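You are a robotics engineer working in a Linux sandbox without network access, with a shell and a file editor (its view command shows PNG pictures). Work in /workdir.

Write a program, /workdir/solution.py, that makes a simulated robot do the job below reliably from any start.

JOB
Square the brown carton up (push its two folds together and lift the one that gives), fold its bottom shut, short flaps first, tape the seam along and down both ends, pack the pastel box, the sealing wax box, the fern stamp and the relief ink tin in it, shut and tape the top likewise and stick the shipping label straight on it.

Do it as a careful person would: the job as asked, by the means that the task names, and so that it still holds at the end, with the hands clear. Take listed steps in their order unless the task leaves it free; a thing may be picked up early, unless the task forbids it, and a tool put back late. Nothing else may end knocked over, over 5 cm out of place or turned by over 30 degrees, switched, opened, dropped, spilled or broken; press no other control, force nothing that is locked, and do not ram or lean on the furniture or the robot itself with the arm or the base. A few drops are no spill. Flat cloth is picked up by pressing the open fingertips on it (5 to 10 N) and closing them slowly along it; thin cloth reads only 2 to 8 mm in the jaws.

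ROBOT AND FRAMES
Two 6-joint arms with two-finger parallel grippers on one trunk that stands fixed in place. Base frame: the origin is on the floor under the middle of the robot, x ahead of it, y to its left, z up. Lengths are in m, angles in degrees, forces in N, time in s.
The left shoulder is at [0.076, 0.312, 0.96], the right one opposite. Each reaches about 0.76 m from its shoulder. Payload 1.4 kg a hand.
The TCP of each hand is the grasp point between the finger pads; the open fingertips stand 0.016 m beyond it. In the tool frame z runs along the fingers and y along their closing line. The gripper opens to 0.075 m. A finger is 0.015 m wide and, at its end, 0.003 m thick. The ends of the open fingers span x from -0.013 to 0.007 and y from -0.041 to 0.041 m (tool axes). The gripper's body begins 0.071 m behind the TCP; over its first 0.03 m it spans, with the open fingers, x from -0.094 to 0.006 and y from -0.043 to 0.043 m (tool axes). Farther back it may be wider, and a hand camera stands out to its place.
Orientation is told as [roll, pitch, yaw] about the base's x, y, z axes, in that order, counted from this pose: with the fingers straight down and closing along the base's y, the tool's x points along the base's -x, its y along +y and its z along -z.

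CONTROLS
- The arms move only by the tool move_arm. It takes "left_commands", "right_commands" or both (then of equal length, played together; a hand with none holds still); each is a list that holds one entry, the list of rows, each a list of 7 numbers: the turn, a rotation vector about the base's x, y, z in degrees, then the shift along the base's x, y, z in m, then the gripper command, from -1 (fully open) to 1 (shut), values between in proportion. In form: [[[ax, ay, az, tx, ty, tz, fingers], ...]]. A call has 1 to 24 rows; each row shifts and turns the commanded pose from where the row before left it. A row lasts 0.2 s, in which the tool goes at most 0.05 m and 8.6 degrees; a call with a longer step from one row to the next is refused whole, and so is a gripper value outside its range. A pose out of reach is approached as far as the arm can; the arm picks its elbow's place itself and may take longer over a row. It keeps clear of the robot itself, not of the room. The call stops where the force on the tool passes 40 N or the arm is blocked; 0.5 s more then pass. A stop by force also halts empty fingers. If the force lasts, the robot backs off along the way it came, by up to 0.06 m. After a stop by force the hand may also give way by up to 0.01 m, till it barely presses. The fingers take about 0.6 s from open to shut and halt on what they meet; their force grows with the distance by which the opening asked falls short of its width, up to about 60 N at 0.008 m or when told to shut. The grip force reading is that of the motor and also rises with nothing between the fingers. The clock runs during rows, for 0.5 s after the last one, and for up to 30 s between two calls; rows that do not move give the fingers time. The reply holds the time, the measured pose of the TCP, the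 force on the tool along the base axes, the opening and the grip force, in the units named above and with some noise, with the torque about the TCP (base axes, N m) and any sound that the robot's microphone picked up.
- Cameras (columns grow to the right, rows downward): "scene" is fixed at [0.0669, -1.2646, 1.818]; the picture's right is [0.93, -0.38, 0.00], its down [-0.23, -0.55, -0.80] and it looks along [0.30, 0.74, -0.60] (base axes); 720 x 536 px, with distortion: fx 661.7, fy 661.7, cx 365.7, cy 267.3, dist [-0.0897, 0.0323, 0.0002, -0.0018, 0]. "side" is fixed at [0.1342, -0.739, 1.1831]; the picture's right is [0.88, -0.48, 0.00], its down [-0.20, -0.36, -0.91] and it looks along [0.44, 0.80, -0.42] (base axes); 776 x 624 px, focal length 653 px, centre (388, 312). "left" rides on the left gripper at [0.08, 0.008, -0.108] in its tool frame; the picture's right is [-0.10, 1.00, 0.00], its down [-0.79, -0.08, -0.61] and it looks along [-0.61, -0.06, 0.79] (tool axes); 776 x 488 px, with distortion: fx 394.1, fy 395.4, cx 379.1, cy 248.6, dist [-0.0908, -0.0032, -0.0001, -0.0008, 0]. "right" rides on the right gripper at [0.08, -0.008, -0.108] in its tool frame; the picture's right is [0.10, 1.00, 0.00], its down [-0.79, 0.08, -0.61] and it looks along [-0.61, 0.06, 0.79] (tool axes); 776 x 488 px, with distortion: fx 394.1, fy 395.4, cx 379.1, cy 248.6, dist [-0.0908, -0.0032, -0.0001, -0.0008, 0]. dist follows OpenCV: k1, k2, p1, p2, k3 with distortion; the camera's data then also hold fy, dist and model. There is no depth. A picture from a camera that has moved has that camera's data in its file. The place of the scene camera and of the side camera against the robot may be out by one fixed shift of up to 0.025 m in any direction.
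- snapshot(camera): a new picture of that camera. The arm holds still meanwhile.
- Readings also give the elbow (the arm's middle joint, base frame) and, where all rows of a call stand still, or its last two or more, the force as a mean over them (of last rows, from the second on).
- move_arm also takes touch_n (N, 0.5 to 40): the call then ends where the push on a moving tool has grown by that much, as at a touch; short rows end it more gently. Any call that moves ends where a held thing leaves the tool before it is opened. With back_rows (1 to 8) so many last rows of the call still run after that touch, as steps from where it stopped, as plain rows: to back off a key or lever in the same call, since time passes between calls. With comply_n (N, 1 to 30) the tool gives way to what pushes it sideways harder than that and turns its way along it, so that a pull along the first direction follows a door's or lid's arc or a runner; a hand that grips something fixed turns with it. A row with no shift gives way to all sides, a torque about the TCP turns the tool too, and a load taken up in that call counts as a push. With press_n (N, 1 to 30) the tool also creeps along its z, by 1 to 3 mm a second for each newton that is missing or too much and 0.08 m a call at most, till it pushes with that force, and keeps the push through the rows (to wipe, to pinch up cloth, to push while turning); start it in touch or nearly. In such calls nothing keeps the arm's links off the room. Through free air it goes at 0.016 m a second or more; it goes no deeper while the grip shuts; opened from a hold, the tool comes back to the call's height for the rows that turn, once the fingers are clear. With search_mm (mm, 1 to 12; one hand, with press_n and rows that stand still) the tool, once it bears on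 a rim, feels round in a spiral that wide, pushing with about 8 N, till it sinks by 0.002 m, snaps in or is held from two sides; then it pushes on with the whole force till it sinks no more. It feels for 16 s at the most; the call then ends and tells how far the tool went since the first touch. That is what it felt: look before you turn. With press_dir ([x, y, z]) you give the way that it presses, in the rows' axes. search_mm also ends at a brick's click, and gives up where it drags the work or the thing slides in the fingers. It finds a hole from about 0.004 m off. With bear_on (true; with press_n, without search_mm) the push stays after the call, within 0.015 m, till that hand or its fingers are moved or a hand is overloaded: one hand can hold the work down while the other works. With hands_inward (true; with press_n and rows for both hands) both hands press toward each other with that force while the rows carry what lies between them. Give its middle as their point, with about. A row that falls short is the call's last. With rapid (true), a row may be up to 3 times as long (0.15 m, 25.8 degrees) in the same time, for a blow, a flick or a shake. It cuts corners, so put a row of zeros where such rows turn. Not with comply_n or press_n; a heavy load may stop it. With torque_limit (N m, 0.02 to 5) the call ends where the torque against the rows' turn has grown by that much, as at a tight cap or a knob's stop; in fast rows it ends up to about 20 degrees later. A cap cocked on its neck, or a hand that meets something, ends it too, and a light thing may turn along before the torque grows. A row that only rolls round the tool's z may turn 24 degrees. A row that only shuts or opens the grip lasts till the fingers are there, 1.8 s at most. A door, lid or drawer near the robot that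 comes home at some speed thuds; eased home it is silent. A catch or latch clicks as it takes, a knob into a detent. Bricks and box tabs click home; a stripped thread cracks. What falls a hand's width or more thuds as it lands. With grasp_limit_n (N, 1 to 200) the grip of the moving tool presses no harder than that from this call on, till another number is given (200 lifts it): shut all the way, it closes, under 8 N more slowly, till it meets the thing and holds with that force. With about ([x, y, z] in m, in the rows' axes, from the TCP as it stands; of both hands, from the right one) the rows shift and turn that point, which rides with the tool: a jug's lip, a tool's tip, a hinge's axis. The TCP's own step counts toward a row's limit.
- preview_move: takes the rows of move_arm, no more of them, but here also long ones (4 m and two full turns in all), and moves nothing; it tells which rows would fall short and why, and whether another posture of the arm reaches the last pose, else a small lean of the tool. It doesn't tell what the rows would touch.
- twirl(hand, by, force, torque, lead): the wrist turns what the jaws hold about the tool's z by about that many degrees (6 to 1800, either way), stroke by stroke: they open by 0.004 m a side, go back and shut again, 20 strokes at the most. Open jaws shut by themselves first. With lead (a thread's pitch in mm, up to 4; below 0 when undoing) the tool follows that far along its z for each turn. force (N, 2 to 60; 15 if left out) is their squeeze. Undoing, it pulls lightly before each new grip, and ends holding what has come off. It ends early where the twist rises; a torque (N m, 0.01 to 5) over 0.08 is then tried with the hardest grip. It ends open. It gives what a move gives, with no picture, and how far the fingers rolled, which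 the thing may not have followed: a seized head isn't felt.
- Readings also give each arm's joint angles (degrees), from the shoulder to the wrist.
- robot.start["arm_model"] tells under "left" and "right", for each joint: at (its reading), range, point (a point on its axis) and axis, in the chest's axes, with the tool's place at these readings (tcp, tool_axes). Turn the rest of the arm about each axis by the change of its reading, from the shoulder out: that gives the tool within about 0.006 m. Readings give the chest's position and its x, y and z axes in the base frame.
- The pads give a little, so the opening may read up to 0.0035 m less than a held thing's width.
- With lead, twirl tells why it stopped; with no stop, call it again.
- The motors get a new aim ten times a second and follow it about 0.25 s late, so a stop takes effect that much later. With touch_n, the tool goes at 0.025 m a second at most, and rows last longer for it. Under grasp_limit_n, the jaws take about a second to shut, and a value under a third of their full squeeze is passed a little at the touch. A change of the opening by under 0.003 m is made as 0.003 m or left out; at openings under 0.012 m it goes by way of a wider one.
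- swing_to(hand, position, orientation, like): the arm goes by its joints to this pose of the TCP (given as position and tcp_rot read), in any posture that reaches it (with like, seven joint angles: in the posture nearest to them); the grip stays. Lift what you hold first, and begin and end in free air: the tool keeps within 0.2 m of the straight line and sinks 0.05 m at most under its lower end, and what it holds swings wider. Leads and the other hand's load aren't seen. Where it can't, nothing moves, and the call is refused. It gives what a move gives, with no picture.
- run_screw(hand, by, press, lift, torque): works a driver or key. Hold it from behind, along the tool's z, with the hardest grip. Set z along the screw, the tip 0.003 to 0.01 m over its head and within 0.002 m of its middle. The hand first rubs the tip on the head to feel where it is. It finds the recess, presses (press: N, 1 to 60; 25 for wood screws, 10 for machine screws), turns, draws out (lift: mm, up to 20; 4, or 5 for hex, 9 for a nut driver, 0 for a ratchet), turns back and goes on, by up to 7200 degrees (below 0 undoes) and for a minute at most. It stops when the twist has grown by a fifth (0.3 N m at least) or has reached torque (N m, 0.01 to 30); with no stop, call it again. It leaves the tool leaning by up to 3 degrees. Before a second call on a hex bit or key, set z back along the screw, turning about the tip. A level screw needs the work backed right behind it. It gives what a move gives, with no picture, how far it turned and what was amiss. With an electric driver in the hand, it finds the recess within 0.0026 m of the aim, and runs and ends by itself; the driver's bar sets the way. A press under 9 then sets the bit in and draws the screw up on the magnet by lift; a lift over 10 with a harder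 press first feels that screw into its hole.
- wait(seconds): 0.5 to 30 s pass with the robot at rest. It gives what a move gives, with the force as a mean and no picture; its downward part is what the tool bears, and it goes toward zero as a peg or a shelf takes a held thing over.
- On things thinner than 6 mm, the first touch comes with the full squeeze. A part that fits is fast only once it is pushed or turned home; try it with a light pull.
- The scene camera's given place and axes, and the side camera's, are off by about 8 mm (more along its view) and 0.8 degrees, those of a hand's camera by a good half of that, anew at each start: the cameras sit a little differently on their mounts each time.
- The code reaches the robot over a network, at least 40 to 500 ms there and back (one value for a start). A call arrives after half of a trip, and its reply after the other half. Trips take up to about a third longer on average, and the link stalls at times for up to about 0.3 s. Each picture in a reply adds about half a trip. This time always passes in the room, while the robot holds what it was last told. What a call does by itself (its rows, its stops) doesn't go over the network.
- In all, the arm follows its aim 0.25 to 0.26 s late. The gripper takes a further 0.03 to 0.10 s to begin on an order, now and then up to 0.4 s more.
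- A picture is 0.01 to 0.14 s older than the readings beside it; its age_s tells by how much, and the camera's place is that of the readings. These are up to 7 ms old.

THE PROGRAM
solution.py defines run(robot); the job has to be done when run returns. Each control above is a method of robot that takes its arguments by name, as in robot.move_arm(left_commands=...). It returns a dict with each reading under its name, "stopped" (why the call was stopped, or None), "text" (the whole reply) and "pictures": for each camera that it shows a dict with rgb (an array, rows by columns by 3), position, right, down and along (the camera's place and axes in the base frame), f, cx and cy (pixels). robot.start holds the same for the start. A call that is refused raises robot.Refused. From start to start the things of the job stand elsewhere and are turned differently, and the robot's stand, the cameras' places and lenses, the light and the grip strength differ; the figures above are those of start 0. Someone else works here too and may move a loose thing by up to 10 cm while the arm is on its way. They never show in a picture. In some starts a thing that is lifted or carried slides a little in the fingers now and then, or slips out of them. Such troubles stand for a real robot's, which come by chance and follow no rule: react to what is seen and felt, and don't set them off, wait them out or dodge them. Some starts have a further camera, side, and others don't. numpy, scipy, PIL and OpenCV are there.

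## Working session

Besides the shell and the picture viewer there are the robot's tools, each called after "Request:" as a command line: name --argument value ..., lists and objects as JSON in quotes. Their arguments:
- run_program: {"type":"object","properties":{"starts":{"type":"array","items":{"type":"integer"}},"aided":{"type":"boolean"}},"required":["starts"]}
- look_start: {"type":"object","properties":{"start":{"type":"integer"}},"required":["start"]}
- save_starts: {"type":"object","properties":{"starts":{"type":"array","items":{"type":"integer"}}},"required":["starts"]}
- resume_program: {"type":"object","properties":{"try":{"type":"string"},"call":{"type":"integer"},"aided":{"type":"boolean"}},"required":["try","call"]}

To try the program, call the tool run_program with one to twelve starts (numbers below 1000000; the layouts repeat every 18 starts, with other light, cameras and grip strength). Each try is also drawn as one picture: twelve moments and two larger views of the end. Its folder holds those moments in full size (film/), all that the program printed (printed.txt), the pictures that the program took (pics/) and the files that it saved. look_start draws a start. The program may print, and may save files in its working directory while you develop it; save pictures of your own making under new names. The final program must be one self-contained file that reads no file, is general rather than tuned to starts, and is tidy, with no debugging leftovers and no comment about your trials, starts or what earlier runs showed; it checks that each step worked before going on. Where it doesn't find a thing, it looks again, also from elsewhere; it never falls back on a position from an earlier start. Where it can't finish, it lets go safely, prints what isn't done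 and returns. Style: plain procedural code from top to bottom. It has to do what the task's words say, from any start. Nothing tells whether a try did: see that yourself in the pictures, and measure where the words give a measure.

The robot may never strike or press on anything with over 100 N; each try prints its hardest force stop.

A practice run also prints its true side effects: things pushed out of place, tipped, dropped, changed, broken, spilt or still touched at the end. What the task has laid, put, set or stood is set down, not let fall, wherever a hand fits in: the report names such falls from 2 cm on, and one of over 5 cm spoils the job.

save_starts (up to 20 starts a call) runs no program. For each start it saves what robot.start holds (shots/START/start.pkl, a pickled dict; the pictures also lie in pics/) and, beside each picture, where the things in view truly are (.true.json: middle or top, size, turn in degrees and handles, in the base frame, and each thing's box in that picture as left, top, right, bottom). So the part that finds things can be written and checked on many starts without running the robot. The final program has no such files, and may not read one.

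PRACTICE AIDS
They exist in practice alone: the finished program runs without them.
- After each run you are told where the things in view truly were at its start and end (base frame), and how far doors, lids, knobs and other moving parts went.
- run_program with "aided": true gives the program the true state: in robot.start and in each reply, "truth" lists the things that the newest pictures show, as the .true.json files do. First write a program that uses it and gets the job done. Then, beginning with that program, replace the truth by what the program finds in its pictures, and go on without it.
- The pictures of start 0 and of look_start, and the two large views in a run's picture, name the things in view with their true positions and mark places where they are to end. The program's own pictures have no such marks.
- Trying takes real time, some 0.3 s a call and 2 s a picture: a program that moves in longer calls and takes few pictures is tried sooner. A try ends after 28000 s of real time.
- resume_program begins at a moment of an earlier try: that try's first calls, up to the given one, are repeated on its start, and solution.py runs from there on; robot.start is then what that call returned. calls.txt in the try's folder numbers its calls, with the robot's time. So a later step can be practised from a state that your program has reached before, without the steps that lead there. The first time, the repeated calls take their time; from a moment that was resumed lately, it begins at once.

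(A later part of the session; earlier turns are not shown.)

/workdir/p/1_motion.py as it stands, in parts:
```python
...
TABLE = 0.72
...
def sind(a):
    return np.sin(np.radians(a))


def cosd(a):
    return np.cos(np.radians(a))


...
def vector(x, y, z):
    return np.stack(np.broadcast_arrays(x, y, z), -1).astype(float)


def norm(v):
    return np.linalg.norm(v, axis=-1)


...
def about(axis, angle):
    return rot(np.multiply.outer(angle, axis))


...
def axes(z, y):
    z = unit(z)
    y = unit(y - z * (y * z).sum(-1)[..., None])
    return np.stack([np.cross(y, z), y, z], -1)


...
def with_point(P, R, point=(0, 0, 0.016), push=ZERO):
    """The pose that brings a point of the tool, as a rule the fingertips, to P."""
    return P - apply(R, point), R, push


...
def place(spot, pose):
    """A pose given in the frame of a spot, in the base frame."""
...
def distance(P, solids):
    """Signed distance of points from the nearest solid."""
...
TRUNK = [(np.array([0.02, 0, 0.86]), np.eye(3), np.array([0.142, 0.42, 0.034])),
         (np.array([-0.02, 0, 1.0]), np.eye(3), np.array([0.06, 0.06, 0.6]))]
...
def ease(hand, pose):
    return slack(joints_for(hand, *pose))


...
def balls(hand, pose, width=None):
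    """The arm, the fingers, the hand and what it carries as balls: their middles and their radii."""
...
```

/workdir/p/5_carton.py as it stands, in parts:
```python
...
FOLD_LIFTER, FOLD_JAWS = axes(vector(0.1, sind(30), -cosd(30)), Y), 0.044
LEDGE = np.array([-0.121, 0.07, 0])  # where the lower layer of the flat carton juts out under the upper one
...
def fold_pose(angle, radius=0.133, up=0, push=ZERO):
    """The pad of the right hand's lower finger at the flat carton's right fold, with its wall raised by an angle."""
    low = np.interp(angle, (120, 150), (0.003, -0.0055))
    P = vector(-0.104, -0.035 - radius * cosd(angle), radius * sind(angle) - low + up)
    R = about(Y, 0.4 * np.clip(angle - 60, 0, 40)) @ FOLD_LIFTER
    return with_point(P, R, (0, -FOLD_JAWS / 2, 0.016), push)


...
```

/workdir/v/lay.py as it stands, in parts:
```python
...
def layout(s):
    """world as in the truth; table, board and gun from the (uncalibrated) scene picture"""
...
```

```bash
cd /workdir; cat /tmp/s3.txt | grep -v -E "arms[0-9]+@(fold_short|swing_flaps)[^ ]*$"; for s in 2 7; do echo; sed -n '/clear_goods/,$p' runs/073_start$s/log.txt | grep -v -E "^ +(File|return|\^|~)" | cut -c1-170 | head -48; done
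```

```text
--- 4 t=1123 calls=435 pics=135 cpu=94
  square_up[81s] trunkr-6@square_up:166 lackl-28@locate_carton:202
  label -2,10,-5,10,-9,10,-16,10,-24,10,-50,-15,-62,-23
  DONE
--- 11 t=1126 calls=437 pics=135 cpu=100
  square_up[86s] lackl-15@locate_carton:202
  label -2,-1,-2,6,2,10,5,10,-1,10,-9,10,-25,10
  DONE
--- 1 t=1110 calls=428 pics=129 cpu=108
  square_up[65s] arms2@square_up:170
  label 10,3,10,10,10,10,10,6,9,6,5,8,4,10
  DONE
--- 3 t=77 calls=41 pics=3 cpu=27
  shift:122 pick:49 best:8
  RETRY shift no way within reach to grip the relief ink tin
  shift:122 pick:49 best:8
  RETRY shift no way within reach to grip the relief ink tin
  shift:122 pick:49 best:8
  RETRY shift no way within reach to grip the relief ink tin
  GAVE UP no way within reach to grip the relief ink tin
--- 6 t=1137 calls=435 pics=135 cpu=157
  square_up[82s] lackl-25@locate_carton:202
  label 7,4,6,9,7,10,10,10,6,10,-1,10,-10,10
  DONE
--- 8 t=1081 calls=415 pics=133 cpu=89
  topple[55s] easel0@transfer:245
  label 10,10,10,10,10,10,10,10,10,10,8,10,1,6
  DONE
--- 10 t=1124 calls=426 pics=134 cpu=113
  square_up[82s] lackl-13@locate_carton:202
  pack[36s] lackl-24@carry:80
  label 10,6,10,10,10,10,10,10,10,10,9,10,9,10
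  DONE
--- 13 t=78 calls=44 pics=4 cpu=8
  shift:134 best:8
  RETRY shift no way within reach to set the sealing wax box down
  shift:134 best:8
  RETRY shift no way within reach to set the sealing wax box down
  shift:134 best:8
  RETRY shift no way within reach to set the sealing wax box down
  GAVE UP no way within reach to set the sealing wax box down
--- 14 t=1107 calls=418 pics=133 cpu=105
  topple[55s] easel0@transfer:245
  label 10,10,10,10,10,10,10,10,10,10,5,10,-2,-5
  DONE
--- 17 t=97 calls=53 pics=5 cpu=11
  shift:134 best:8
  RETRY shift no way within reach to set the relief ink tin down
  shift:134 best:8
  RETRY shift no way within reach to set the relief ink tin down
  shift:134 best:8
  RETRY shift no way within reach to set the relief ink tin down
  GAVE UP no way within reach to set the relief ink tin down

== 2 clear_goods  t=92.9 real=253
t126.0 L 584,79,830 e0,-1,1/0 F1,0,-1 m21  | c491,-287,727 psi17 th2 
   shot 20 left
t128.7 L 584,77,824 e-1,0,-4/1 F0,0,1 m26 
   shot 21 left
t130.6 L 590,79,771 e0,-1,-2/0 F1,0,-1 m31 
t131.8 L 590,79,744 e-1,-1,1/0 F1,-1,-1 m30 
t134.7 L 590,79,743 e-1,-1,0/0 F1,0,-1 m30 w43.2 
t135.9 L 584,81,768 e-7,1,-10/2 F-2,1,3 m31 w43.2 
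t138.2 L 615,73,1011 e-1,2,-5/1 F0,-1,1 m31 w43.2  | c491,-287,726 psi17 th2 
t141.1 L 561,300,772 e-4,0,-6/1 F0,0,0 m50 w43.2 
t142.3 L 565,300,743 e0,0,1/0 F3,0,-2 m50 w43.2 
t143.8 L 566,300,744 e1,0,2/0 F2,0,-2 m50 w57.3 
t144.8 L 565,302,787 e0,2,-1/1 F-3,0,3 m50 w57.3 
t147.1 L 582,304,848 e-1,4,1/0 F-1,0,1 m50 w57.3 
t151.0 L 455,14,827 e-2,-4,1/1 F0,0,-1 m15  | c491,-287,727 psi17 th2 
   shot 22 left
t153.0 L 453,13,773 e-3,-3,2/1 F0,1,0 m14 
t153.9 L 455,19,769 e-1,3,-2/1 F0,0,0 m14 
t154.7 L 456,18,766 e-1,1,-5/0 F0,1,2 m14 
t155.6 L 457,18,772 e0,1,1/0 F0,1,3 m14 
t156.9 L 454,18,742 e-2,2,1/0 F0,1,2 m14 
t159.7 L 454,18,741 e-2,2,0/0 F0,1,2 m14 w47.8 
t161.0 L 455,19,773 e-1,3,-3/0 F0,1,3 m14 w47.5 
   TEXT ['stopped in row 8 (left hand): the held thing left the tool; the commanded pose is now the measured one']
t164.3 L 465,199,803 e0,0,0/0 F0,0,2 m30 w28.3  | c491,-287,726 psi17 th2 
RETRY shift an arm fell short of its way: stopped in row 8 (left hand): the held thing left the tool; the commanded pose is now the measured one
t165.5 L 465,198,800 e0,-1,-3/0 F0,0,0 m30 w12.0 
t167.3 L 466,201,861 e1,2,-2/0 F0,0,2 m26 
   SWING left
t169.1 L 464,201,861 e-2,2,-2/1 F0,0,1 m26 
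t170.1 R 141,-518,996 e0,0,2/1 F0,0,1 m18 
t171.2 R 141,-518,996 e1,0,2/1 F0,0,0 m18 
t173.2 R 142,-519,1053 e2,0,-1/0 F0,0,2 m5 
FAIL Traceback (most recent call last):
    go(**{hand: path[1:]}, by_joints=True, jaws={hand: (jaws or g.jaws).get(hand, g.jaws[hand])})
    try: _go(left, right, **k)
    send(commands, **options)
    raise Trouble("an arm fell short of its way: " + str(g.reply["stopped"] or "out of reach"))
<run_path>.Trouble: an arm fell short of its way: stopped in row 8 (left hand): the held thing left the tool; the commanded pose is now the measured one

During handling of the above exception, another exception occurred:

Traceback (most recent call last):

== 2 clear_goods  t=116.8 real=278
t127.8 L 488,195,830 e0,1,2/0 F0,0,-2 m9 
   shot 24 left
t129.6 L 488,197,774 e0,0,1/0 F0,0,-1 m13  | c479,-201,726 psi-34 th2 
t130.8 L 488,196,744 e0,-1,1/0 F0,0,-2 m14 
t133.8 L 486,197,740 e-2,0,-3/0 F0,0,0 m14 w43.6 
t135.0 L 488,196,777 e0,0,-1/0 F0,0,2 m12 w43.6 
   TEXT ['stopped in row 9 (left hand): the held thing left the tool; the commanded pose is now the measured one']
t138.4 L 413,300,777 e0,0,0/0 F0,0,2 m35 w25.8  | c479,-201,726 psi-33 th2 
RETRY shift an arm fell short of its way: stopped in row 9 (left hand): the held thing left the tool; the commanded pose is now the measured one
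t139.4 L 413,301,775 e-1,1,-2/1 F0,0,0 m35 w10.8 
t141.3 L 413,300,835 e-1,0,-2/1 F0,0,1 m31 
   SWING left
t142.9 L 413,299,837 e-1,-1,0/1 F0,0,0 m31 
t144.0 R 147,-486,983 e0,0,0/0 F0,0,0 m19 
t145.0 R 147,-486,983 e0,0,0/0 F0,0,0 m19 
t146.9 R 147,-485,1040 e0,1,-2/1 F0,0,1 m6  | c478,-201,726 psi-34 th2 
FAIL Traceback (most recent call last):
    go(**{hand: path[1:]}, by_joints=True, jaws={hand: (jaws or g.jaws).get(hand, g.jaws[hand])})
    try: _go(left, right, **k)
    send(commands, **options)
    raise Trouble("an arm fell short of its way: " + str(g.reply["stopped"] or "out of reach"))
<run_path>.Trouble: an arm fell short of its way: stopped in row 9 (left hand): the held thing left the tool; the commanded pose is now the measured one

During handling of the above exception, another exception occurred:

Traceback (most recent call last):
AttributeError: 'NoneType' object has no attribute 'hand'
```

```bash
cd /workdir; grep -E "^==|RETRY|TEXT|lack|LOCATED|SWING|heard|spot|offsets|errors" runs/073_start36/log.txt | cut -c1-220
```

```text
== 1 survey  t=0.0 real=0
table [ 0.366 -0.536  1.   ] board 0.4140000000000001 gun [ 0.437 -0.44   5.844] feeder [ 0.702  0.184 12.5  ] offsets [-0.2 -0.5  0.8  2.  -1.6 -0.2] [ 0.7 -1.   1.5 -2.7  1.  -1.2]
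errors relief -2,-1 pastel 0,1 sealing 0,2 fern -2,-1 shipping -1,-1
== 2 clear_goods  t=99.1 real=251
== 3 ready_gun  t=170.5 real=345
== 4 square_up  t=191.1 real=386
   spot square the carton up [  0.51  -0.14 -20.  ] 5.0
   LOCATED 515,-129,-21 sq2 fl0,0,0,0 moved0 err 0,0,-0.1 th2
   LOCATED 522,-134,-23 sq2 fl0,0,0,0 moved4 err 0,0,0.1 th2
   TEXT ['left hand out of reach, approached as far as the arm can: row 2 (row 2: the arm would meet the other arm; short by 0.007 m and 1.0 degrees)']
   lack left 8
   SWING left
   LOCATED 538,-93,-24 sq76 fl-5,1,0,0 moved26 err -1,0,0.2 th76
== 5 lay_for_standing  t=268.2 real=539
   spot stand the carton [ 0.44 -0.06  0.  ] 5.0
== 6 stand_up  t=268.2 real=544
   LOCATED 540,-93,-24 sq76 fl7,-1,-1,1 moved2 err 1,0,-0.1 th76
   LOCATED 446,-63,0 sq76 fl2,1,0,-2 moved7 err 1,-1,-0.1 th76
   spot stand the carton [ 0.44 -0.06  0.  ] 5.0
== 7 turn_to  t=305.5 real=608
== 8 fold_short_flaps  t=305.5 real=608
   LOCATED 445,-62,1 sq74 fl-1,2,1,-4 moved2 err 0,0,0.4 th76
   LOCATED 444,-61,-3 sq88 fl-1,-1,96,95 moved8 err 1,0,0.6 th87
   spot tape the carton [ 0.48 -0.1  45.  ] 5.0
== 9 turn_to  t=372.1 real=729
   LOCATED 444,-62,-4 sq86 fl-1,-2,95,94 moved2 err 1,0,-0.1 th87
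   LOCATED 479,-99,45 sq87 fl1,-1,94,91 moved2 err 1,2,-0.2 th87
== 10 fold_long_flaps  t=413.1 real=809
   LOCATED 478,-99,45 sq87 fl-2,-3,96,91 moved0 err 0,1,-0.3 th87
   LOCATED 494,-83,49 sq87 fl43,47,91,89 moved24 err 1,1,-0.5 th87
== 11 tape_seam  t=464.3 real=907
   LOCATED 495,-81,49 sq87 fl40,47,91,89 moved2 err 1,3,-0.4 th87
    travel(right=place(g.carton["spot"], (p - 0.02 * X, R)))
RETRY tape_seam a pose is out of reach
== 12 tape_seam  t=527.8 real=1042
   LOCATED 501,-72,47 sq87 fl89,93,90,90 moved12 err 1,2,-0.1 th87
    travel(right=place(g.carton["spot"], (p - 0.02 * X, R)))
RETRY tape_seam a pose is out of reach
== 13 tape_seam  t=574.0 real=1157
   LOCATED 513,-59,43 sq88 fl88,91,90,90 moved19 err 1,2,0.0 th88
RETRY tape_seam the carton has moved
```

```bash
cd /workdir; sed -n '/== 10 fold_long/,/== 12/p' runs/073_start36/log.txt | grep -v -E "^ +(File|return|\^|~|shot)" | cut -c1-200 | head -70
```

```text
== 10 fold_long_flaps  t=413.1 real=809
t421.5 L 516,-37,1006 e2,0,-1/0 F0,0,0 m20 w44.5 
t425.3 R 430,-158,1014 e0,1,-3/0 F0,0,1 m29 w44.9 
   fit [ 73 106 107] [46 48 98] 0.67
   fit [ 73 106 107] [46 48 98] 0.67
   LOCATED 478,-99,45 sq87 fl-2,-3,96,91 moved0 err 0,1,-0.3 th87
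t432.7 L 513,-41,966 e2,-1,-1/0 F1,-1,-1 m26 w44.5 R 431,-157,975 e-1,0,-2/0 F0,0,-1 m36 w44.9 
t434.1 L 500,-56,965 e0,-3,-4/0 F-3,-1,1 m26 w44.5 R 446,-143,974 e2,1,-2/0 F2,2,0 m34 w45.2  | c478,-101,841 psi46 th87 bb5 fb6
      est 8,8 3,2
t435.6 L 498,-59,964 e7,3,-4/1 F-4,-1,1 m27 w44.9 R 452,-138,973 e-2,-4,-1/1 F2,3,-2 m32 w45.2  | c478,-101,841 psi46 th87 bb9 fb12
      est 13,15 3,4
t436.9 L 497,-61,964 e8,4,-3/2 F-4,-2,0 m27 w44.9 R 456,-134,971 e-2,-3,0/1 F4,4,-4 m31 w45.2  | c479,-101,841 psi46 th87 bb10 fb18
      est 15,21 4,7
t438.3 L 496,-62,963 e7,5,-3/2 F-5,-3,-1 m27 w42.2 R 463,-127,966 e1,-1,-1/0 F4,5,-4 m31 w42.2  | c479,-101,841 psi46 th87 bb13 fb28
      est 19,33 5,7
t440.1 L 493,-65,962 e6,3,-3/1 F-5,-4,-2 m27 w39.8 R 466,-126,961 e1,-2,-2/1 F4,4,-4 m31 w39.4  | c478,-104,841 psi47 th87 bb16 fb36 ft3
      est 25,39 6,7
t441.5 L 488,-69,959 e4,1,-2/1 F-5,-4,-3 m28 w37.1 R 468,-123,955 e0,-2,-3/1 F4,4,-5 m31 w36.7  | c476,-105,841 psi47 th87 bb22 fb44 ft4
      est 34,46 7,7
t442.7 L 485,-72,956 e3,1,1/1 F-4,-3,-4 m29 w33.3 R 472,-120,945 e1,-2,-6/1 F3,3,-5 m31 w32.6  | c475,-107,841 psi48 th87 bb28 fb56 ft4
      est 42,58 6,6
t444.5 L 476,-80,943 e-1,-2,-1/1 F-2,-3,-6 m30 w27.2 R 473,-117,933 e-1,-3,-6/1 F1,2,-4 m32 w27.5  | c474,-107,841 psi48 th87 bb48 fb68 ft3
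      est 60,71 7,5
t446.1 L 473,-76,922 e-7,-1,-1/2 F1,-2,-6 m32 R 479,-116,923 e10,4,8/3 F0,1,-7 m36  | c489,-92,841 psi48 th88 bb32 bt11 fb69 ft-3
      est 80,79 6,7
t457.3 L 481,-65,986 e-1,1,-5/0 F-2,2,2 m25 R 467,-124,992 e-3,2,-1/1 F0,-1,0 m26  | c493,-84,841 psi49 th87 bb25 fb40
t459.1 L 462,-50,1119 e0,1,-2/0 F-1,1,1 m25 
t464.3 L 375,-21,1129 e0,2,-2/0 F-2,1,1 m10 
   fit [173  82 101] [151  34  96] 0.79
   LOCATED 494,-83,49 sq87 fl43,47,91,89 moved24 err 1,1,-0.5 th87
== 11 tape_seam  t=464.3 real=907
t472.9 R 512,-541,818 e-4,-3,-2/1 F1,0,-2 m6 w60.5 
t473.9 R 518,-538,818 e2,1,-2/0 F0,0,0 m6 w60.5 
   gun fit [47] [47] [-0.035  0.392 -0.087]
t476.9 R 519,-534,746 e0,0,1/0 F1,0,-2 m5 w60.5 
t479.6 R 520,-534,745 e1,1,0/0 F1,0,-1 m5 w21.8 
   roll shift 2.2000000000000908 0.53123903
t482.7 R 518,-537,864 e1,-1,-1/0 F0,0,0 m5 w21.8 
   roll shift 2.2000000000000908 0.48467064
t488.3 L 460,-51,979 e1,1,-3/0 F0,0,0 m28 
   fit [136   0 149] [76  0 83] 0.56
   fit [136   0 148] [77  0 83] 0.56
   LOCATED 495,-81,49 sq87 fl40,47,91,89 moved2 err 1,3,-0.4 th87
t495.2 L 459,-52,979 e1,0,-3/0 F-1,1,1 m28 
t497.1 L 459,-50,943 e0,0,0/0 F0,0,-2 m33 w64.3  | c495,-83,841 psi49 th87 bb25 fb46
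t498.5 L 455,-49,926 e-5,1,-9/2 F0,0,-4 m34 w51.3  | c499,-78,841 psi48 th87 bb25 fb59
t500.0 L 450,-51,913 e-9,-1,-10/2 F1,1,-7 m35 w44.5  | c501,-76,841 psi47 th87 bb25 fb73
t501.4 L 451,-51,903 e-8,-2,-7/2 F1,0,-10 m37 w44.5  | c501,-76,841 psi47 th87 bb25
t503.0 L 453,-50,901 e-6,0,-9/3 F0,1,-12 m37 w44.5 
t507.2 R 475,-508,1196 e-1,-1,4/1 F1,0,0 m5 w21.8 
t507.2 R 475,-508,1196 e-1,-1,4/1 F1,0,0 m5 w21.8 
FAIL Traceback (most recent call last):
    travel(right=place(g.carton["spot"], (p - 0.02 * X, R)))
    go(**{hand: path[1:]}, by_joints=True, jaws={hand: (jaws or g.jaws).get(hand, g.jaws[hand])})
    try: _go(left, right, **k)
    raise Trouble("a pose is out of reach")
<run_path>.Trouble: a pose is out of reach

RETRY tape_seam a pose is out of reach
t508.9 L 459,-56,910 e6,-6,9/3 F-1,1,-1 m37 w44.5  | c501,-76,841 psi47 th87 bb25 fb82
t510.3 L 459,-57,910 e6,-7,9/3 F-1,2,0 m37 w56.4  | c501,-76,841 psi47 th87 bb25 fb77
t512.4 L 453,-51,959 e0,-2,-2/1 F0,1,1 m31 w56.4  | c500,-74,841 psi47 th87 bb25 fb52
t513.9 R 475,-509,1202 e0,-1,6/1 F0,0,0 m6 w21.8 
t516.0 R 443,-478,1236 e1,-2,1/1 F1,0,0 m2 w21.8 
t519.3 R 517,-537,855 e0,-1,0/1 F1,0,-1 m5 w21.8 
t521.2 R 518,-538,768 e1,-2,3/1 F1,0,-1 m5 w21.8 
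t522.9 R 519,-538,746 e2,-2,3/1 F1,0,-1 m5 w21.8 
t524.3 R 517,-538,746 e0,-2,1/0 F0,0,-1 m5 w21.8 
t526.2 R 516,-538,745 e-1,-2,0/0 F0,0,-1 m5 w59.8 
t527.8 R 515,-537,817 e-2,-1,-3/1 F0,0,-1 m5 w59.8 
```

```bash
cd /workdir; grep -E "^==|RETRY|TEXT|lack|LOCATED|SWING|heard|spot|offsets|errors" runs/073_start5/log.txt | cut -c1-220
```

```text
== 1 survey  t=0.0 real=0
table [ 0.258 -0.532  0.   ] board 0.3659999999999999 gun [ 0.373 -0.476  8.789] feeder [0.58 0.19 4.  ] offsets [-0.3  0.6 -0.2  0.  -1.4 -0.2] [ 0.5 -0.1  0.2  3.5  1.3 -2.9]
errors relief -2,1 pastel -1,2 sealing -3,3 fern -4,1 shipping -5,2
== 2 clear_goods  t=90.2 real=248
== 3 ready_gun  t=180.0 real=385
== 4 square_up  t=209.5 real=446
   spot square the carton up [ 0.44 -0.1  15.  ] 5.0
   LOCATED 416,-106,27 sq2 fl0,0,0,0 moved1 err -1,2,0.2 th2
   LOCATED 438,-105,16 sq2 fl0,0,0,0 moved6 err -2,3,0.3 th2
   LOCATED 438,-105,16 sq2 fl0,0,0,0 moved1 err -1,3,0.0 th2
   LOCATED 443,-106,14 sq2 fl0,0,0,0 moved7 err -3,2,0.7 th2
   lack left 21
   TEXT ['left hand out of reach, approached as far as the arm can: row 2 (row 2: the arm would meet the other arm; short by 0.013 m and 1.0 degrees)']
RETRY square_up an arm fell short of its way: out of reach
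   TEXT ['left hand out of reach, approached as far as the arm can: row 1 (row 1: the arm would meet the other arm; short by 0.009 m and 1.0 degrees)']
   TEXT ['left hand out of reach, approached as far as the arm can: row 1 (row 1: the arm would meet the other arm; short by 0.019 m and 1.0 degrees)']
   TEXT ['right hand out of reach, approached as far as the arm can: row 2 (row 2: the arm would meet the other arm; short by 0.003 m and 0.0 degrees)']
   SWING right
== 5 square_up  t=300.6 real=609
== 6 lay_for_standing  t=300.6 real=609
   spot lay the carton down [  0.43  -0.1  -30.  ] 5.0
   lack left 25
   lack left 23
   TEXT ['left hand out of reach, approached as far as the arm can: row 4 (row 4: the arm would meet the other arm; short by 0.018 m and 2.0 degrees)']
RETRY lay_for_standing an arm fell short of its way: out of reach
   TEXT ['left hand out of reach, approached as far as the arm can: row 1 (row 1: the arm would meet the other arm; short by 0.004 m and 0.0 degrees)']
   TEXT ['left hand out of reach, approached as far as the arm can: row 1 (row 1: the arm would meet the other arm; short by 0.019 m and 0.0 degrees)']
== 7 lay_for_standing  t=322.5 real=646
   spot lay the carton down [  0.43  -0.1  -30.  ] 5.0
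   SWING left
   LOCATED 423,-22,12 sq90 fl0,-1,0,0 moved17 err -3,2,0.2 th90
RETRY lay_for_standing the carton has moved
== 8 lay_for_standing  t=347.5 real=688
   spot lay the carton down [  0.43  -0.1  -30.  ] 5.0
   LOCATED 423,-22,12 sq90 fl0,-1,0,1 moved0 err -3,2,0.3 th90
   LOCATED 431,-95,-29 sq82 fl4,2,5,0 moved5 err -3,3,-0.1 th82
   spot stand the carton [ 0.44 -0.06  0.  ] 5.0
== 9 stand_up  t=376.7 real=769
   lack left 6
   LOCATED 432,-97,-29 sq83 fl21,2,5,0 moved2 err -3,1,0.1 th82
   LOCATED 444,-58,1 sq79 fl4,0,2,-2 moved5 err -1,2,0.3 th80
   spot stand the carton [ 0.44 -0.06  0.  ] 5.0
== 10 turn_to  t=415.2 real=853
== 11 fold_short_flaps  t=415.2 real=853
   LOCATED 443,-57,0 sq79 fl1,8,1,-1 moved2 err -3,3,-0.4 th80
   LOCATED 441,-57,-2 sq87 fl0,-2,93,92 moved5 err -3,3,0.3 th87
   spot tape the carton [ 0.46 -0.1  45.  ] 5.0
== 12 turn_to  t=473.2 real=970
   LOCATED 441,-58,-3 sq87 fl2,-3,94,92 moved1 err -2,2,0.0 th87
   LOCATED 459,-100,45 sq87 fl2,-2,86,83 moved2 err -2,2,-0.0 th87
== 13 fold_long_flaps  t=509.4 real=1034
   LOCATED 458,-100,45 sq87 fl2,-4,87,84 moved1 err -3,2,-0.0 th87
   LOCATED 464,-95,48 sq87 fl49,41,87,85 moved10 err -1,2,-0.4 th87
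== 14 tape_seam  t=555.6 real=1122
   LOCATED 463,-93,48 sq87 fl50,28,88,85 moved2 err -2,3,-0.2 th87
   TEXT ['stopped in row 8 (right hand): the arm was blocked; the commanded pose is now the measured one']
RETRY tape_seam an arm fell short of its way: stopped in row 8 (right hand): the arm was blocked; the commanded pose is now the measured one
   TEXT ['left hand out of reach, approached as far as the arm can: row 4 (row 4: joint 4 at its end (1 is at the shoulder); short by 0.011 m and 3.0 degrees)']
   TEXT ['left hand out of reach, approached as far as the arm can: row 1 (row 1: joint 4 at its end (1 is at the shoulder); short by 0.013 m and 2.0 degrees)']
   SWING right
== 15 tape_seam  t=665.5 real=1381
   SWING left
    r = _locate(*a, **k); t = true_carton(); c = g.carton; line = f"   LOCATED {ints(c['spot']*[1000,1000,1])} sq{c['square']:.0f} fl{ints(c['flaps'])} moved{r*1000:.0f}"
RETRY tape_seam the carton is not where it should be
== 16 tape_seam  t=702.1 real=1463
    r = _locate(*a, **k); t = true_carton(); c = g.carton; line = f"   LOCATED {ints(c['spot']*[1000,1000,1])} sq{c['square']:.0f} fl{ints(c['flaps'])} moved{r*1000:.0f}"
RETRY tape_seam the carton is not where it should be
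```

```bash
cd /workdir; sed -n '/== 11 fold_short/,/== 15/p' runs/073_start5/log.txt | grep -v -E "^ +(File|return|\^|~|shot|fit)" | cut -c1-170 | head -130
```

```text
== 11 fold_short_flaps  t=415.2 real=853
t427.7 L 445,43,1000 e0,1,-3/0 F0,0,0 m33 w50.0 
t431.0 R 451,-160,1003 e1,-1,0/0 F-1,0,1 m43 w49.8 
   LOCATED 443,-57,0 sq79 fl1,8,1,-1 moved2 err -3,3,-0.4 th80
t434.0 L 444,44,1002 e-1,2,-1/1 F-1,0,1 m33 w50.0 
t435.7 L 443,39,961 e-1,-1,-2/0 F0,0,0 m39 w50.0 R 448,-156,961 e0,-1,-1/0 F1,0,-1 m48 w49.8 
t436.9 L 438,19,960 e-4,-4,-5/2 F-1,-1,2 m37 w50.3 R 453,-135,960 e1,5,-4/1 F-1,2,1 m47 w50.0  | c447,-60,842 psi2 th80 lb7 rb7
      est 11,11 2,2
t438.2 L 443,15,959 e-3,8,-5/2 F1,-3,-1 m35 w50.3 R 452,-132,959 e-1,-7,-4/2 F1,3,-2 m47 w50.0  | c448,-60,842 psi1 th80 lb10 rb11
      est 14,15 3,4
t439.2 L 442,10,958 e-4,6,-4/2 F1,-4,-2 m34 w50.5 R 451,-127,958 e-1,-6,-4/2 F0,5,-2 m47 w50.3  | c448,-59,841 psi1 th80 lb15 rb15
      est 20,21 5,5
t440.3 L 442,3,956 e-5,4,-4/2 F0,-5,-3 m32 w50.5 R 452,-122,956 e0,-5,-4/2 F-1,5,-2 m46 w50.3  | c448,-59,841 psi0 th80 lb23 rb22
      est 29,28 5,5
t441.4 L 444,-6,952 e-6,3,-4/2 F1,-4,-3 m30 w50.5 R 452,-116,953 e1,-5,-3/2 F0,5,-3 m46 w50.3  | c449,-60,841 psi-0 th81 fb-3 lb33 rb30
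      est 40,36 6,6
t442.4 L 445,-13,946 e-5,3,-3/2 F1,-4,-5 m29 w50.3 R 451,-109,948 e0,-3,-3/1 F0,4,-4 m45 w50.0  | c449,-60,841 psi-1 th83 fb-3 lb44 rb40
      est 51,46 6,6
t443.7 L 445,-23,932 e-4,1,-3/1 F0,-2,-5 m27 w50.0 R 450,-99,935 e-1,-2,-4/1 F-1,2,-4 m44 w50.0  | c449,-60,841 psi-2 th86 fb-3 lb62 rb60
      est 70,65 5,4
t445.0 L 445,-19,913 e-2,4,-2/2 F0,0,-4 m23 w38.5 R 447,-100,918 e-1,-5,-1/2 F1,2,-6 m40 w39.3  | c449,-60,841 psi-2 th87 lb81 rb78
      est 88,83 4,6
t446.2 L 446,-9,890 e-3,3,-4/1 F0,1,-2 m23 w16.3 R 446,-110,891 e-4,-5,-9/2 F0,-1,-4 m39 w16.0  | c447,-59,841 psi-2 th87 lb104 rb106
      est 110,110 2,4
t447.7 L 457,1,876 e2,-2,3/1 F0,1,-3 m25 R 452,-123,869 e-3,-2,-4/1 F0,-2,-2 m40  | c446,-60,841 psi-2 th87 lb118 rb128
      est 123,131 3,3
t449.0 L 459,8,867 e5,-4,4/1 F0,3,-2 m28 R 458,-126,864 e3,10,5/2 F1,-3,-3 m42  | c449,-59,841 psi-2 th86 lb129 rb133
      est 135,137 3,4
t450.1 L 457,19,857 e3,-1,0/1 F-1,3,-1 m29 R 457,-135,856 e2,4,0/2 F0,-4,-1 m42  | c448,-59,841 psi-2 th86 bb-5 lb146 rb145
      est 150,149 3,4
t451.1 L 458,21,857 e3,-4,2/1 F-1,6,-1 m30 R 457,-136,855 e2,5,0/2 F0,-6,-2 m43  | c448,-58,841 psi-2 th86 bb-5 lb146 rb145
t468.4 L 453,-3,931 e-1,1,-2/1 F0,0,1 m17 R 454,-114,932 e-1,0,-1/1 F0,0,0 m33  | c444,-59,841 psi-3 th87 lb94 rb95
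t469.5 L 454,-3,977 e-1,1,-1/0 F-1,1,1 m9 R 455,-114,977 e0,0,-1/0 F0,0,0 m27 
t473.2 L 322,83,1141 e-1,1,-1/0 F0,0,0 m9 
   LOCATED 441,-57,-2 sq87 fl0,-2,93,92 moved5 err -3,3,0.3 th87
   spot tape the carton [ 0.46 -0.1  45.  ] 5.0
== 12 turn_to  t=473.2 real=970
t487.5 R 259,-414,990 e0,1,0/0 F0,0,0 m21 
t492.4 L 369,-33,990 e-1,0,-3/0 F0,0,0 m32 w40.0  | c444,-60,841 psi-3 th87 lb94 rb95
   LOCATED 441,-58,-3 sq87 fl2,-3,94,92 moved1 err -2,2,0.0 th87
t496.0 L 370,-53,946 e0,1,-1/0 F0,-1,-1 m36 w40.0 
t497.7 L 370,-53,944 e0,1,-3/0 F0,0,0 m36 w2.5  | c443,-59,842 psi-2 th87 
t500.9 L 406,-148,946 e-3,3,-8/1 F0,1,2 m24 w2.5  | c459,-99,843 psi44 th87 
t502.0 L 407,-150,944 e-2,1,-4/1 F1,-1,-1 m25 w2.5  | c460,-101,842 psi44 th87 
t503.6 L 408,-151,943 e-1,0,-4/0 F0,0,0 m25 w39.5  | c460,-102,841 psi45 th87 
t504.9 L 391,-132,1000 e0,1,-2/0 F-1,1,2 m24 w39.5 
t509.4 L 356,-23,1131 e0,1,-1/0 F-1,0,1 m13 w39.5 
   LOCATED 459,-100,45 sq87 fl2,-2,86,83 moved2 err -2,2,-0.0 th87
== 13 fold_long_flaps  t=509.4 real=1034
t517.2 L 494,-38,1004 e0,1,-3/0 F0,0,1 m23 w44.5 
t519.7 R 410,-159,1013 e0,0,-3/0 F0,0,0 m36 w44.5 
   LOCATED 458,-100,45 sq87 fl2,-4,87,84 moved1 err -3,2,-0.0 th87
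t524.2 L 492,-39,1003 e-2,0,-4/1 F-1,1,1 m23 w44.5 R 411,-159,1019 e0,0,2/0 F0,0,0 m36 w44.5 
t525.0 L 494,-39,1010 e0,0,3/0 F0,0,1 m23 w44.5 
t526.7 L 493,-41,970 e2,0,3/0 F1,-1,-1 m29 w44.5 R 412,-158,975 e1,-1,-1/0 F0,0,0 m44 w44.5 
t527.6 L 491,-41,965 e0,0,-2/0 F0,0,-1 m29 w44.5 
t528.8 L 477,-56,965 e-3,-2,-4/1 F-3,-1,0 m29 w44.7 R 428,-145,975 e5,-1,-1/1 F1,2,0 m41 w45.0  | c461,-104,841 psi46 th87 bb6 fb6
      est 9,8 3,3
t529.9 L 476,-58,965 e5,5,-4/1 F-3,-2,0 m30 w45.0 R 433,-140,973 e-1,-6,0/1 F3,4,-3 m40 w45.0  | c461,-103,841 psi46 th87 bb9 fb12
      est 13,15 4,6
t530.9 L 473,-60,965 e5,5,-3/2 F-4,-3,-1 m30 w45.0 R 439,-135,971 e1,-4,1/1 F4,5,-4 m39 w45.0  | c461,-103,841 psi46 th87 bb12 fb20
      est 17,23 5,8
t532.0 L 471,-62,963 e4,6,-2/2 F-4,-5,-2 m30 w41.5 R 446,-127,964 e4,-2,-2/1 F4,5,-4 m39 w41.0  | c461,-103,841 psi46 th87 bb15 fb32
      est 22,37 7,7
t533.1 L 464,-68,960 e-1,1,-3/1 F-4,-5,-4 m31 w39.0 R 448,-126,961 e2,-4,-1/1 F4,4,-5 m39 w38.2  | c460,-104,841 psi47 th87 bb25 fb38 ft3
      est 34,41 7,7
t534.2 L 458,-73,953 e-3,0,-3/1 F-3,-3,-4 m32 w33.0 R 453,-121,948 e4,-2,-4/1 F2,3,-5 m39 w33.3  | c460,-105,841 psi48 th87 bb39 fb53
      est 49,56 6,6
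t535.5 L 458,-75,936 e1,3,0/1 F-1,-3,-6 m34 w17.3 R 454,-119,927 e3,-3,-4/1 F1,2,-5 m41 w17.0  | c458,-106,841 psi49 th87 bb53 fb73 ft3
      est 64,76 7,6
t536.7 L 447,-87,921 e-12,-11,2/3 F1,1,-6 m35 R 455,-121,914 e7,-1,-1/1 F-1,0,-5 m44  | c464,-101,841 psi49 th87 bb51 bt5 fb82
      est 82,86 6,5
t547.6 L 456,-77,984 e0,1,-5/0 F-1,1,2 m28 R 444,-129,982 e-1,1,-1/0 F0,-1,1 m36  | c465,-96,841 psi48 th87 bb26 fb48
t550.8 L 447,-67,1226 e1,3,-2/0 F0,-1,0 m18  | c465,-97,841 psi48 th87 bb26 fb48
t555.6 L 354,-24,1128 e0,0,-2/0 F-1,0,1 m13 
   LOCATED 464,-95,48 sq87 fl49,41,87,85 moved10 err -1,2,-0.4 th87
== 14 tape_seam  t=555.6 real=1122
t559.2 R 439,-131,1032 e0,1,4/0 F1,0,-1 m36 
t562.7 R 480,-556,819 e-1,0,-1/0 F0,0,1 m8 w60.5  | c465,-96,841 psi48 th87 bb26 fb48
   gun fit [50] [49] [ 0.605  0.105 -0.483]
t565.2 R 478,-558,746 e0,1,1/0 F0,0,0 m12 w60.5 
t567.1 R 478,-558,744 e0,0,-1/0 F0,0,1 m12 w21.7 
   roll shift 1.0408340855860843e-13 0.6316881
t569.5 R 480,-558,863 e2,0,-2/0 F-1,0,0 m3 w21.7 
   roll shift 1.0000000000000981 0.59993076
t574.5 L 429,-61,980 e1,2,-2/0 F0,0,0 m31 
   LOCATED 463,-93,48 sq87 fl50,28,88,85 moved2 err -2,3,-0.2 th87
t579.8 L 426,-63,979 e-2,0,-3/1 F-1,0,1 m31 
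t580.8 L 429,-61,981 e0,1,-1/0 F-1,1,2 m31 
t582.4 L 425,-59,936 e-3,3,-7/1 F0,0,-1 m36 w65.0  | c467,-92,841 psi46 th87 bb26 fb48
t583.8 L 421,-56,921 e-6,6,-14/3 F0,0,-3 m37 w52.7  | c471,-87,841 psi45 th87 bb26 fb63
t585.0 L 419,-57,913 e-8,5,-10/3 F2,-1,-9 m38 w44.0  | c478,-80,841 psi43 th87 bb26 fb65
t586.3 L 421,-60,911 e-7,2,0/2 F3,-2,-13 m39 w44.7  | c478,-82,841 psi44 th88 bb26 fb68
t587.5 L 419,-59,909 e-8,2,-2/3 F3,-1,-15 m39 w44.7  | c478,-83,841 psi44 th88 bb26 fb68
t594.1 R 667,-299,1023 e-1,1,-3/1 F0,0,0 m10 w21.7  | c478,-83,841 psi44 th88 bb26 fb69
t595.5 R 677,-282,982 e0,0,6/0 F0,0,0 m13 w21.7 
      roller 0,-139,7 true -4,-141,9
   roll shift -1.799999999999885 0.5007191
t597.1 R 674,-278,974 e0,0,2/1 F0,0,-1 m15 w21.7 
      roller 0,-134,0 true -4,-134,2
t598.6 L 420,-60,908 e-8,2,0/3 F4,-2,-16 m39 w45.0 R 662,-269,969 e-1,0,-3/1 F-1,2,-1 m19 w21.7  | c476,-81,841 psi43 th91 bb26 fb69
      roller -2,-117,-4 true -7,-122,-1
t599.8 L 420,-61,908 e-8,1,-1/3 F5,-3,-17 m39 w45.0 R 661,-266,970 e-2,1,-4/2 F-3,3,0 m19 w21.7  | c474,-80,841 psi44 th93 bb26 fb70
      roller -2,-113,-1 true -6,-121,2
t601.3 R 661,-266,984 e-2,1,-9/2 F-3,3,0 m17 w21.7 
      roller -1,-112,14 true -5,-122,14
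t602.7 R 662,-265,1005 e-2,2,-8/2 F-3,3,0 m15 w21.7 
      roller 0,-113,35 true -3,-122,35
t604.0 L 419,-61,908 e-9,1,-1/3 F3,-1,-14 m39 w45.0 R 663,-266,1013 e1,-2,-5/1 F0,1,-1 m16 w21.7 
      roller 2,-123,40 true -2,-122,42
t605.9 R 657,-261,1051 e2,-1,-1/0 F0,0,-1 m15 w21.7  | c474,-80,841 psi43 th93 bb26 fb70
      roller 3,-131,61 true -3,-131,63
t607.9 R 633,-242,1078 e2,-1,-2/1 F0,0,0 m21 w21.7 
      roller 0,-117,75 true -6,-117,77
t610.2 R 610,-222,1094 e11,-11,4/4 F-1,2,-1 m30 w21.7  | c474,-80,841 psi44 th93 bb26 fb70
      roller 5,-116,73 true -2,-118,77
t611.6 R 601,-218,1078 e18,-17,-2/7 F-2,2,-1 m31 w21.7 
      roller 3,-112,55 true -6,-114,59
t612.9 R 592,-213,1080 e22,-21,1/9 F-2,3,-3 m33 w21.7 
      roller 3,-111,54 true -7,-114,59
t614.5 R 581,-207,1084 e27,-28,14/13 F-2,4,-7 m34 w21.7 
      roller 7,-110,63 true -6,-112,60
t617.7 R 544,-183,1091 e49,-51,18/22 F-5,7,-5 m42 w22.2 
      roller 5,-100,64 true -13,-115,60
t619.4 L 425,-48,936 e-1,-1,-3/1 F-1,1,1 m43 w43.7  | c444,-55,841 psi38 th87 bb26 fb60 rb101
t621.8 L 466,-4,944 e-2,-2,9/2 F0,0,-2 m21  | c468,-30,841 psi19 th87 bb26 fb59 rb104
t622.9 L 472,-11,941 e5,0,25/4 F0,-3,-4 m22  | c474,-31,841 psi16 th87 bb28 fb60 rb105
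t623.7 L 468,-14,936 e2,-3,19/3 F1,-3,-7 m22  | c477,-32,841 psi15 th87 bb35 fb60 rb106
t624.6 L 468,-14,934 e2,-3,18/3 F1,-4,-9 m22 
t625.4 L 469,-14,932 e2,-3,16/3 F1,-4,-12 m22  | c480,-32,841 psi15 th88 bb38 fb59 rb106
```

```bash
cd /workdir; sed -n '/== 4 square/,/== 7/p' runs/073_start5/log.txt | grep -v -E "^ +(File|return|\^|~|shot|fit)" | cut -c1-170 | sed -n '24,75p'; echo; sed -n '/== 4 square/,/== 5/p' runs/073_start36/log.txt | grep -v -E "^ +(File|return|\^|~|shot|fit)" | cut -c1-170 | tail -18
```

```text
t257.7 L 305,-76,736 e-3,-1,4/1 F1,0,-11 m28 
   LOCATED 443,-106,14 sq2 fl0,0,0,0 moved7 err -3,2,0.7 th2
t261.5 R 383,-307,747 e-1,2,-1/0 F0,0,0 m43 w43.7 
t262.4 R 383,-308,747 e-1,1,0/1 F0,-1,1 m43 w43.7 
t265.3 R 379,-284,748 e0,1,2/0 F-1,3,0 m46 w44.0 
t266.3 L 305,-76,735 e-3,-1,4/1 F1,0,-11 m29 R 378,-283,752 e0,1,-2/1 F-2,4,1 m46 w44.2  | c446,-107,728 psi14 th4 
t268.2 L 303,-75,734 e-2,1,4/1 F1,0,-11 m30 R 376,-273,793 e1,0,-2/1 F-2,4,1 m46 w44.2  | c444,-101,748 psi14 th20 
t272.3 L 303,-75,734 e-2,1,4/1 F1,0,-11 m30 R 355,-182,869 e1,-5,-3/2 F0,2,2 m36 w44.0  | c433,-57,791 psi14 th74 rb6
t276.1 L 303,-75,734 e-2,1,4/1 F1,0,-11 m30 R 336,-80,851 e2,0,0/0 F-1,2,-1 m39 w44.0  | c420,1,782 psi14 th124 rb6
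t277.1 L 301,-71,738 e1,7,-4/2 F-1,-1,0 m30  | c420,3,782 psi13 th123 rb4
t278.9 L 303,-143,763 e3,1,2/0 F-1,0,0 m8 
t280.8 R 324,-51,832 e-1,-3,10/1 F-1,3,-6 m40 w43.7  | c415,24,773 psi12 th135 rb3
t288.5 R 356,-188,908 e0,1,-1/0 F0,-1,2 m29 w43.7  | c426,-24,794 psi12 th90 
   lack left 21
   TEXT ['left hand out of reach, approached as far as the arm can: row 2 (row 2: the arm would meet the other arm; short by 0.013 m and 1.0 degrees)']
t291.0 L 307,-159,811 e0,0,0/0 F1,0,-1 m8 
FAIL Traceback (most recent call last):
    go(**{hand: path[:1]}, by_joints=True)
    try: _go(left, right, **k)
    send(commands, **options)
    raise Trouble("an arm fell short of its way: " + str(g.reply["stopped"] or "out of reach"))
<run_path>.Trouble: an arm fell short of its way: out of reach

RETRY square_up an arm fell short of its way: out of reach
   TEXT ['left hand out of reach, approached as far as the arm can: row 1 (row 1: the arm would meet the other arm; short by 0.009 m and 1.0 degrees)']
t291.9 L 307,-159,810 e-1,0,0/0 F0,0,0 m8 
t293.1 L 307,-160,811 e-1,0,0/0 F0,0,0 m8 w12.0 
   TEXT ['left hand out of reach, approached as far as the arm can: row 1 (row 1: the arm would meet the other arm; short by 0.019 m and 1.0 degrees)']
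t294.6 L 307,-160,811 e0,0,0/0 F0,0,0 m8 w12.0 
   TEXT ['right hand out of reach, approached as far as the arm can: row 2 (row 2: the arm would meet the other arm; short by 0.003 m and 0.0 degrees)']
t295.7 R 357,-188,908 e0,0,0/0 F0,0,0 m29 w43.7 
t296.9 R 357,-188,909 e0,0,1/0 F0,0,-1 m29 w55.8 
t298.9 R 354,-208,969 e-2,-1,4/0 F0,1,-2 m15 w55.8 
   SWING right
t300.6 R 355,-208,968 e-1,-1,3/0 F0,1,-2 m15 w55.8 
== 5 square_up  t=300.6 real=609
== 6 lay_for_standing  t=300.6 real=609
   spot lay the carton down [  0.43  -0.1  -30.  ] 5.0
   lack left 25
   lack left 23
t312.9 R 439,-150,902 e1,0,-1/0 F0,1,-1 m43 
   TEXT ['left hand out of reach, approached as far as the arm can: row 4 (row 4: the arm would meet the other arm; short by 0.018 m and 2.0 degrees)']
t314.4 L 314,-177,945 e0,0,0/0 F0,0,0 m8 w12.0 
FAIL Traceback (most recent call last):
    go(**{hand: path[:1]}, by_joints=True)
    try: _go(left, right, **k)
    send(commands, **options)
    raise Trouble("an arm fell short of its way: " + str(g.reply["stopped"] or "out of reach"))
<run_path>.Trouble: an arm fell short of its way: out of reach

RETRY lay_for_standing an arm fell short of its way: out of reach
   TEXT ['left hand out of reach, approached as far as the arm can: row 1 (row 1: the arm would meet the other arm; short by 0.004 m and 0.0 degrees)']

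t230.8 R 353,-261,744 e0,-1,-1/1 F0,0,0 m42 w43.9 
t233.8 R 356,-255,743 e-7,-17,0/5 F6,12,-12 m43 w44.2 
t235.2 L 430,-28,736 e-3,-1,4/0 F2,-1,-12 m37 R 360,-234,752 e-3,3,-1/1 F2,2,2 m43 w43.9  | c523,-133,727 psi-23 th3 
t237.3 L 428,-27,734 e-3,-1,4/0 F2,-1,-12 m44 R 363,-227,791 e-5,-1,-2/1 F2,4,0 m45 w44.2  | c525,-130,745 psi-23 th18 
t241.7 L 429,-27,734 e-2,-1,4/0 F2,-1,-12 m44 R 396,-138,876 e-12,-1,6/3 F3,3,-4 m44 w43.9  | c540,-84,794 psi-23 th74 fb3 rb4
t245.6 L 429,-27,734 e-2,-1,4/0 F2,-1,-12 m44 R 450,-40,859 e-1,7,10/2 F1,1,-3 m27 w43.9  | c565,-35,783 psi-23 th121 
   TEXT ['left hand out of reach, approached as far as the arm can: row 2 (row 2: the arm would meet the other arm; short by 0.007 m and 1.0 degrees)']
t246.8 L 423,-19,736 e-3,5,-5/1 F0,0,0 m45  | c565,-34,783 psi-23 th122 
t248.8 L 375,30,750 e-3,6,-6/1 F-1,0,2 m47 
t250.9 R 465,-12,835 e2,4,14/2 F1,1,-5 m23 w43.5  | c576,-23,773 psi-24 th135 rb3
t259.2 R 403,-148,907 e0,0,0/0 F0,0,0 m43 w43.9  | c539,-92,792 psi-24 th76 
   lack left 8
t263.2 L 400,0,1034 e-2,6,-2/1 F0,-1,0 m47 
t266.0 L 389,88,1108 e-2,6,-7/2 F-1,0,1 m26 
   SWING left
t268.2 L 392,84,1114 e1,2,-2/1 F0,0,0 m26 
   LOCATED 538,-93,-24 sq76 fl-5,1,0,0 moved26 err -1,0,0.2 th76
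== 5 lay_for_standing  t=268.2 real=539
```

```bash
cd /workdir; cat > /tmp/t1.py <<'E'
exec(open('/workdir/v/lay.py').read())
layout(5)
def lp(spot,shift,roll,zy):
    R = axes(vector(sind(20), zy, -cosd(20)), X)
    return place(spot, with_point(LEDGE + shift, about(-Y, roll) @ R, (0.006, 0, 0.016)))
for sp in ((0.522,-0.134,-23),(0.443,-0.106,14),(0.42,-0.28,-10),(0.45,-0.2,0)):
  sp=np.array(sp)
  for zy in (-0.15,-0.3,-0.45,-0.6):
    out=[]
    for roll in (13,22):
      L=lp(sp,vector(0.005,0,0.008),roll,zy); A=balls('left',L,0)
      o=[]
      for ang in (110,125,135,146):
        B=balls('right',place(sp,fold_pose(ang)),FOLD_JAWS); d=norm(A[0][:,None]-B[0])-A[1][:,None]-B[1]; i,j=np.unravel_index(d.argmin(),d.shape); o.append(f'{d.min()*1000:.0f}({i},{j})')
      out.append(f'roll{roll} e{ease("left",L):.0f} t{1000*(distance(A[0],TRUNK)-A[1]-np.clip(0.06-1.5*A[1],-0.005,0.013))[5:].min():.0f} z{1000*(A[0][19:,2]-A[1][19:]-TABLE).min():.0f} '+' '.join(o))
    print(sp,zy,' | '.join(out))
E
python3 /tmp/t1.py
```

```text
[  0.522  -0.134 -23.   ] -0.15 roll13 e44 t122 z51 18(22,15) 18(20,15) 13(20,15) 7(25,28) | roll22 e50 t89 z39 36(22,15) 32(20,15) 27(20,15) 29(20,15)
[  0.522  -0.134 -23.   ] -0.3 roll13 e47 t129 z52 22(22,15) 19(22,15) 15(20,15) 15(25,27) | roll22 e50 t96 z41 39(22,15) 35(22,15) 29(20,15) 28(20,15)
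[  0.522  -0.134 -23.   ] -0.45 roll13 e48 t138 z46 25(22,11) 20(22,15) 18(20,11) 16(20,15) | roll22 e50 t105 z34 44(22,11) 36(22,15) 32(20,15) 28(20,15)
[  0.522  -0.134 -23.   ] -0.6 roll13 e49 t146 z32 25(22,11) 21(22,11) 16(20,11) 12(20,11) | roll22 e50 t114 z22 44(22,11) 39(22,15) 31(20,11) 27(20,11)
[ 0.443 -0.106 14.   ] -0.15 roll13 e33 t20 z51 18(22,15) 13(10,27) -0(10,27) -6(10,27) | roll22 e34 t-3 z39 36(22,15) 32(20,15) 20(10,27) 12(10,27)
[ 0.443 -0.106 14.   ] -0.3 roll13 e42 t15 z52 22(22,15) 19(22,15) 15(20,15) 15(25,27) | roll22 e43 t-8 z41 39(22,15) 35(22,15) 29(20,15) 28(20,15)
[ 0.443 -0.106 14.   ] -0.45 roll13 e49 t12 z46 25(22,11) 20(22,15) 18(20,11) 16(20,15) | roll22 e50 t-11 z34 44(22,11) 36(22,15) 32(20,15) 28(20,15)
[ 0.443 -0.106 14.   ] -0.6 roll13 e53 t11 z32 25(22,11) 21(22,11) 16(20,11) 12(20,11) | roll22 e52 t-12 z22 44(22,11) 39(22,15) 31(20,11) 27(20,11)
[  0.42  -0.28 -10.  ] -0.15 roll13 e14 t14 z51 18(22,15) 18(20,15) 13(20,15) 7(25,28) | roll22 e19 t-9 z39 36(22,15) 32(20,15) 27(20,15) 29(20,15)
[  0.42  -0.28 -10.  ] -0.3 roll13 e24 t20 z52 22(22,15) 19(22,15) 15(20,15) 15(25,27) | roll22 e28 t-4 z41 39(22,15) 35(22,15) 29(20,15) 28(20,15)
[  0.42  -0.28 -10.  ] -0.45 roll13 e31 t27 z46 25(22,11) 20(22,15) 18(20,11) 16(20,15) | roll22 e35 t1 z34 44(22,11) 36(22,15) 32(20,15) 28(20,15)
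[  0.42  -0.28 -10.  ] -0.6 roll13 e36 t31 z32 25(22,11) 21(22,11) 16(20,11) 12(20,11) | roll22 e40 t0 z22 44(22,11) 39(22,15) 31(20,11) 27(20,11)
[ 0.45 -0.2   0.  ] -0.15 roll13 e24 t32 z51 18(22,15) 18(20,15) 10(10,27) 2(10,27) | roll22 e27 t9 z39 36(22,15) 32(20,15) 27(20,15) 24(10,27)
[ 0.45 -0.2   0.  ] -0.3 roll13 e33 t34 z52 22(22,15) 19(22,15) 15(20,15) 15(25,27) | roll22 e36 t10 z41 39(22,15) 35(22,15) 29(20,15) 28(20,15)
[ 0.45 -0.2   0.  ] -0.45 roll13 e40 t37 z46 25(22,11) 20(22,15) 18(20,11) 16(20,15) | roll22 e43 t8 z34 44(22,11) 36(22,15) 32(20,15) 28(20,15)
[ 0.45 -0.2   0.  ] -0.6 roll13 e45 t35 z32 25(22,11) 21(22,11) 16(20,11) 12(20,11) | roll22 e48 t4 z22 44(22,11) 39(22,15) 31(20,11) 27(20,11)
```

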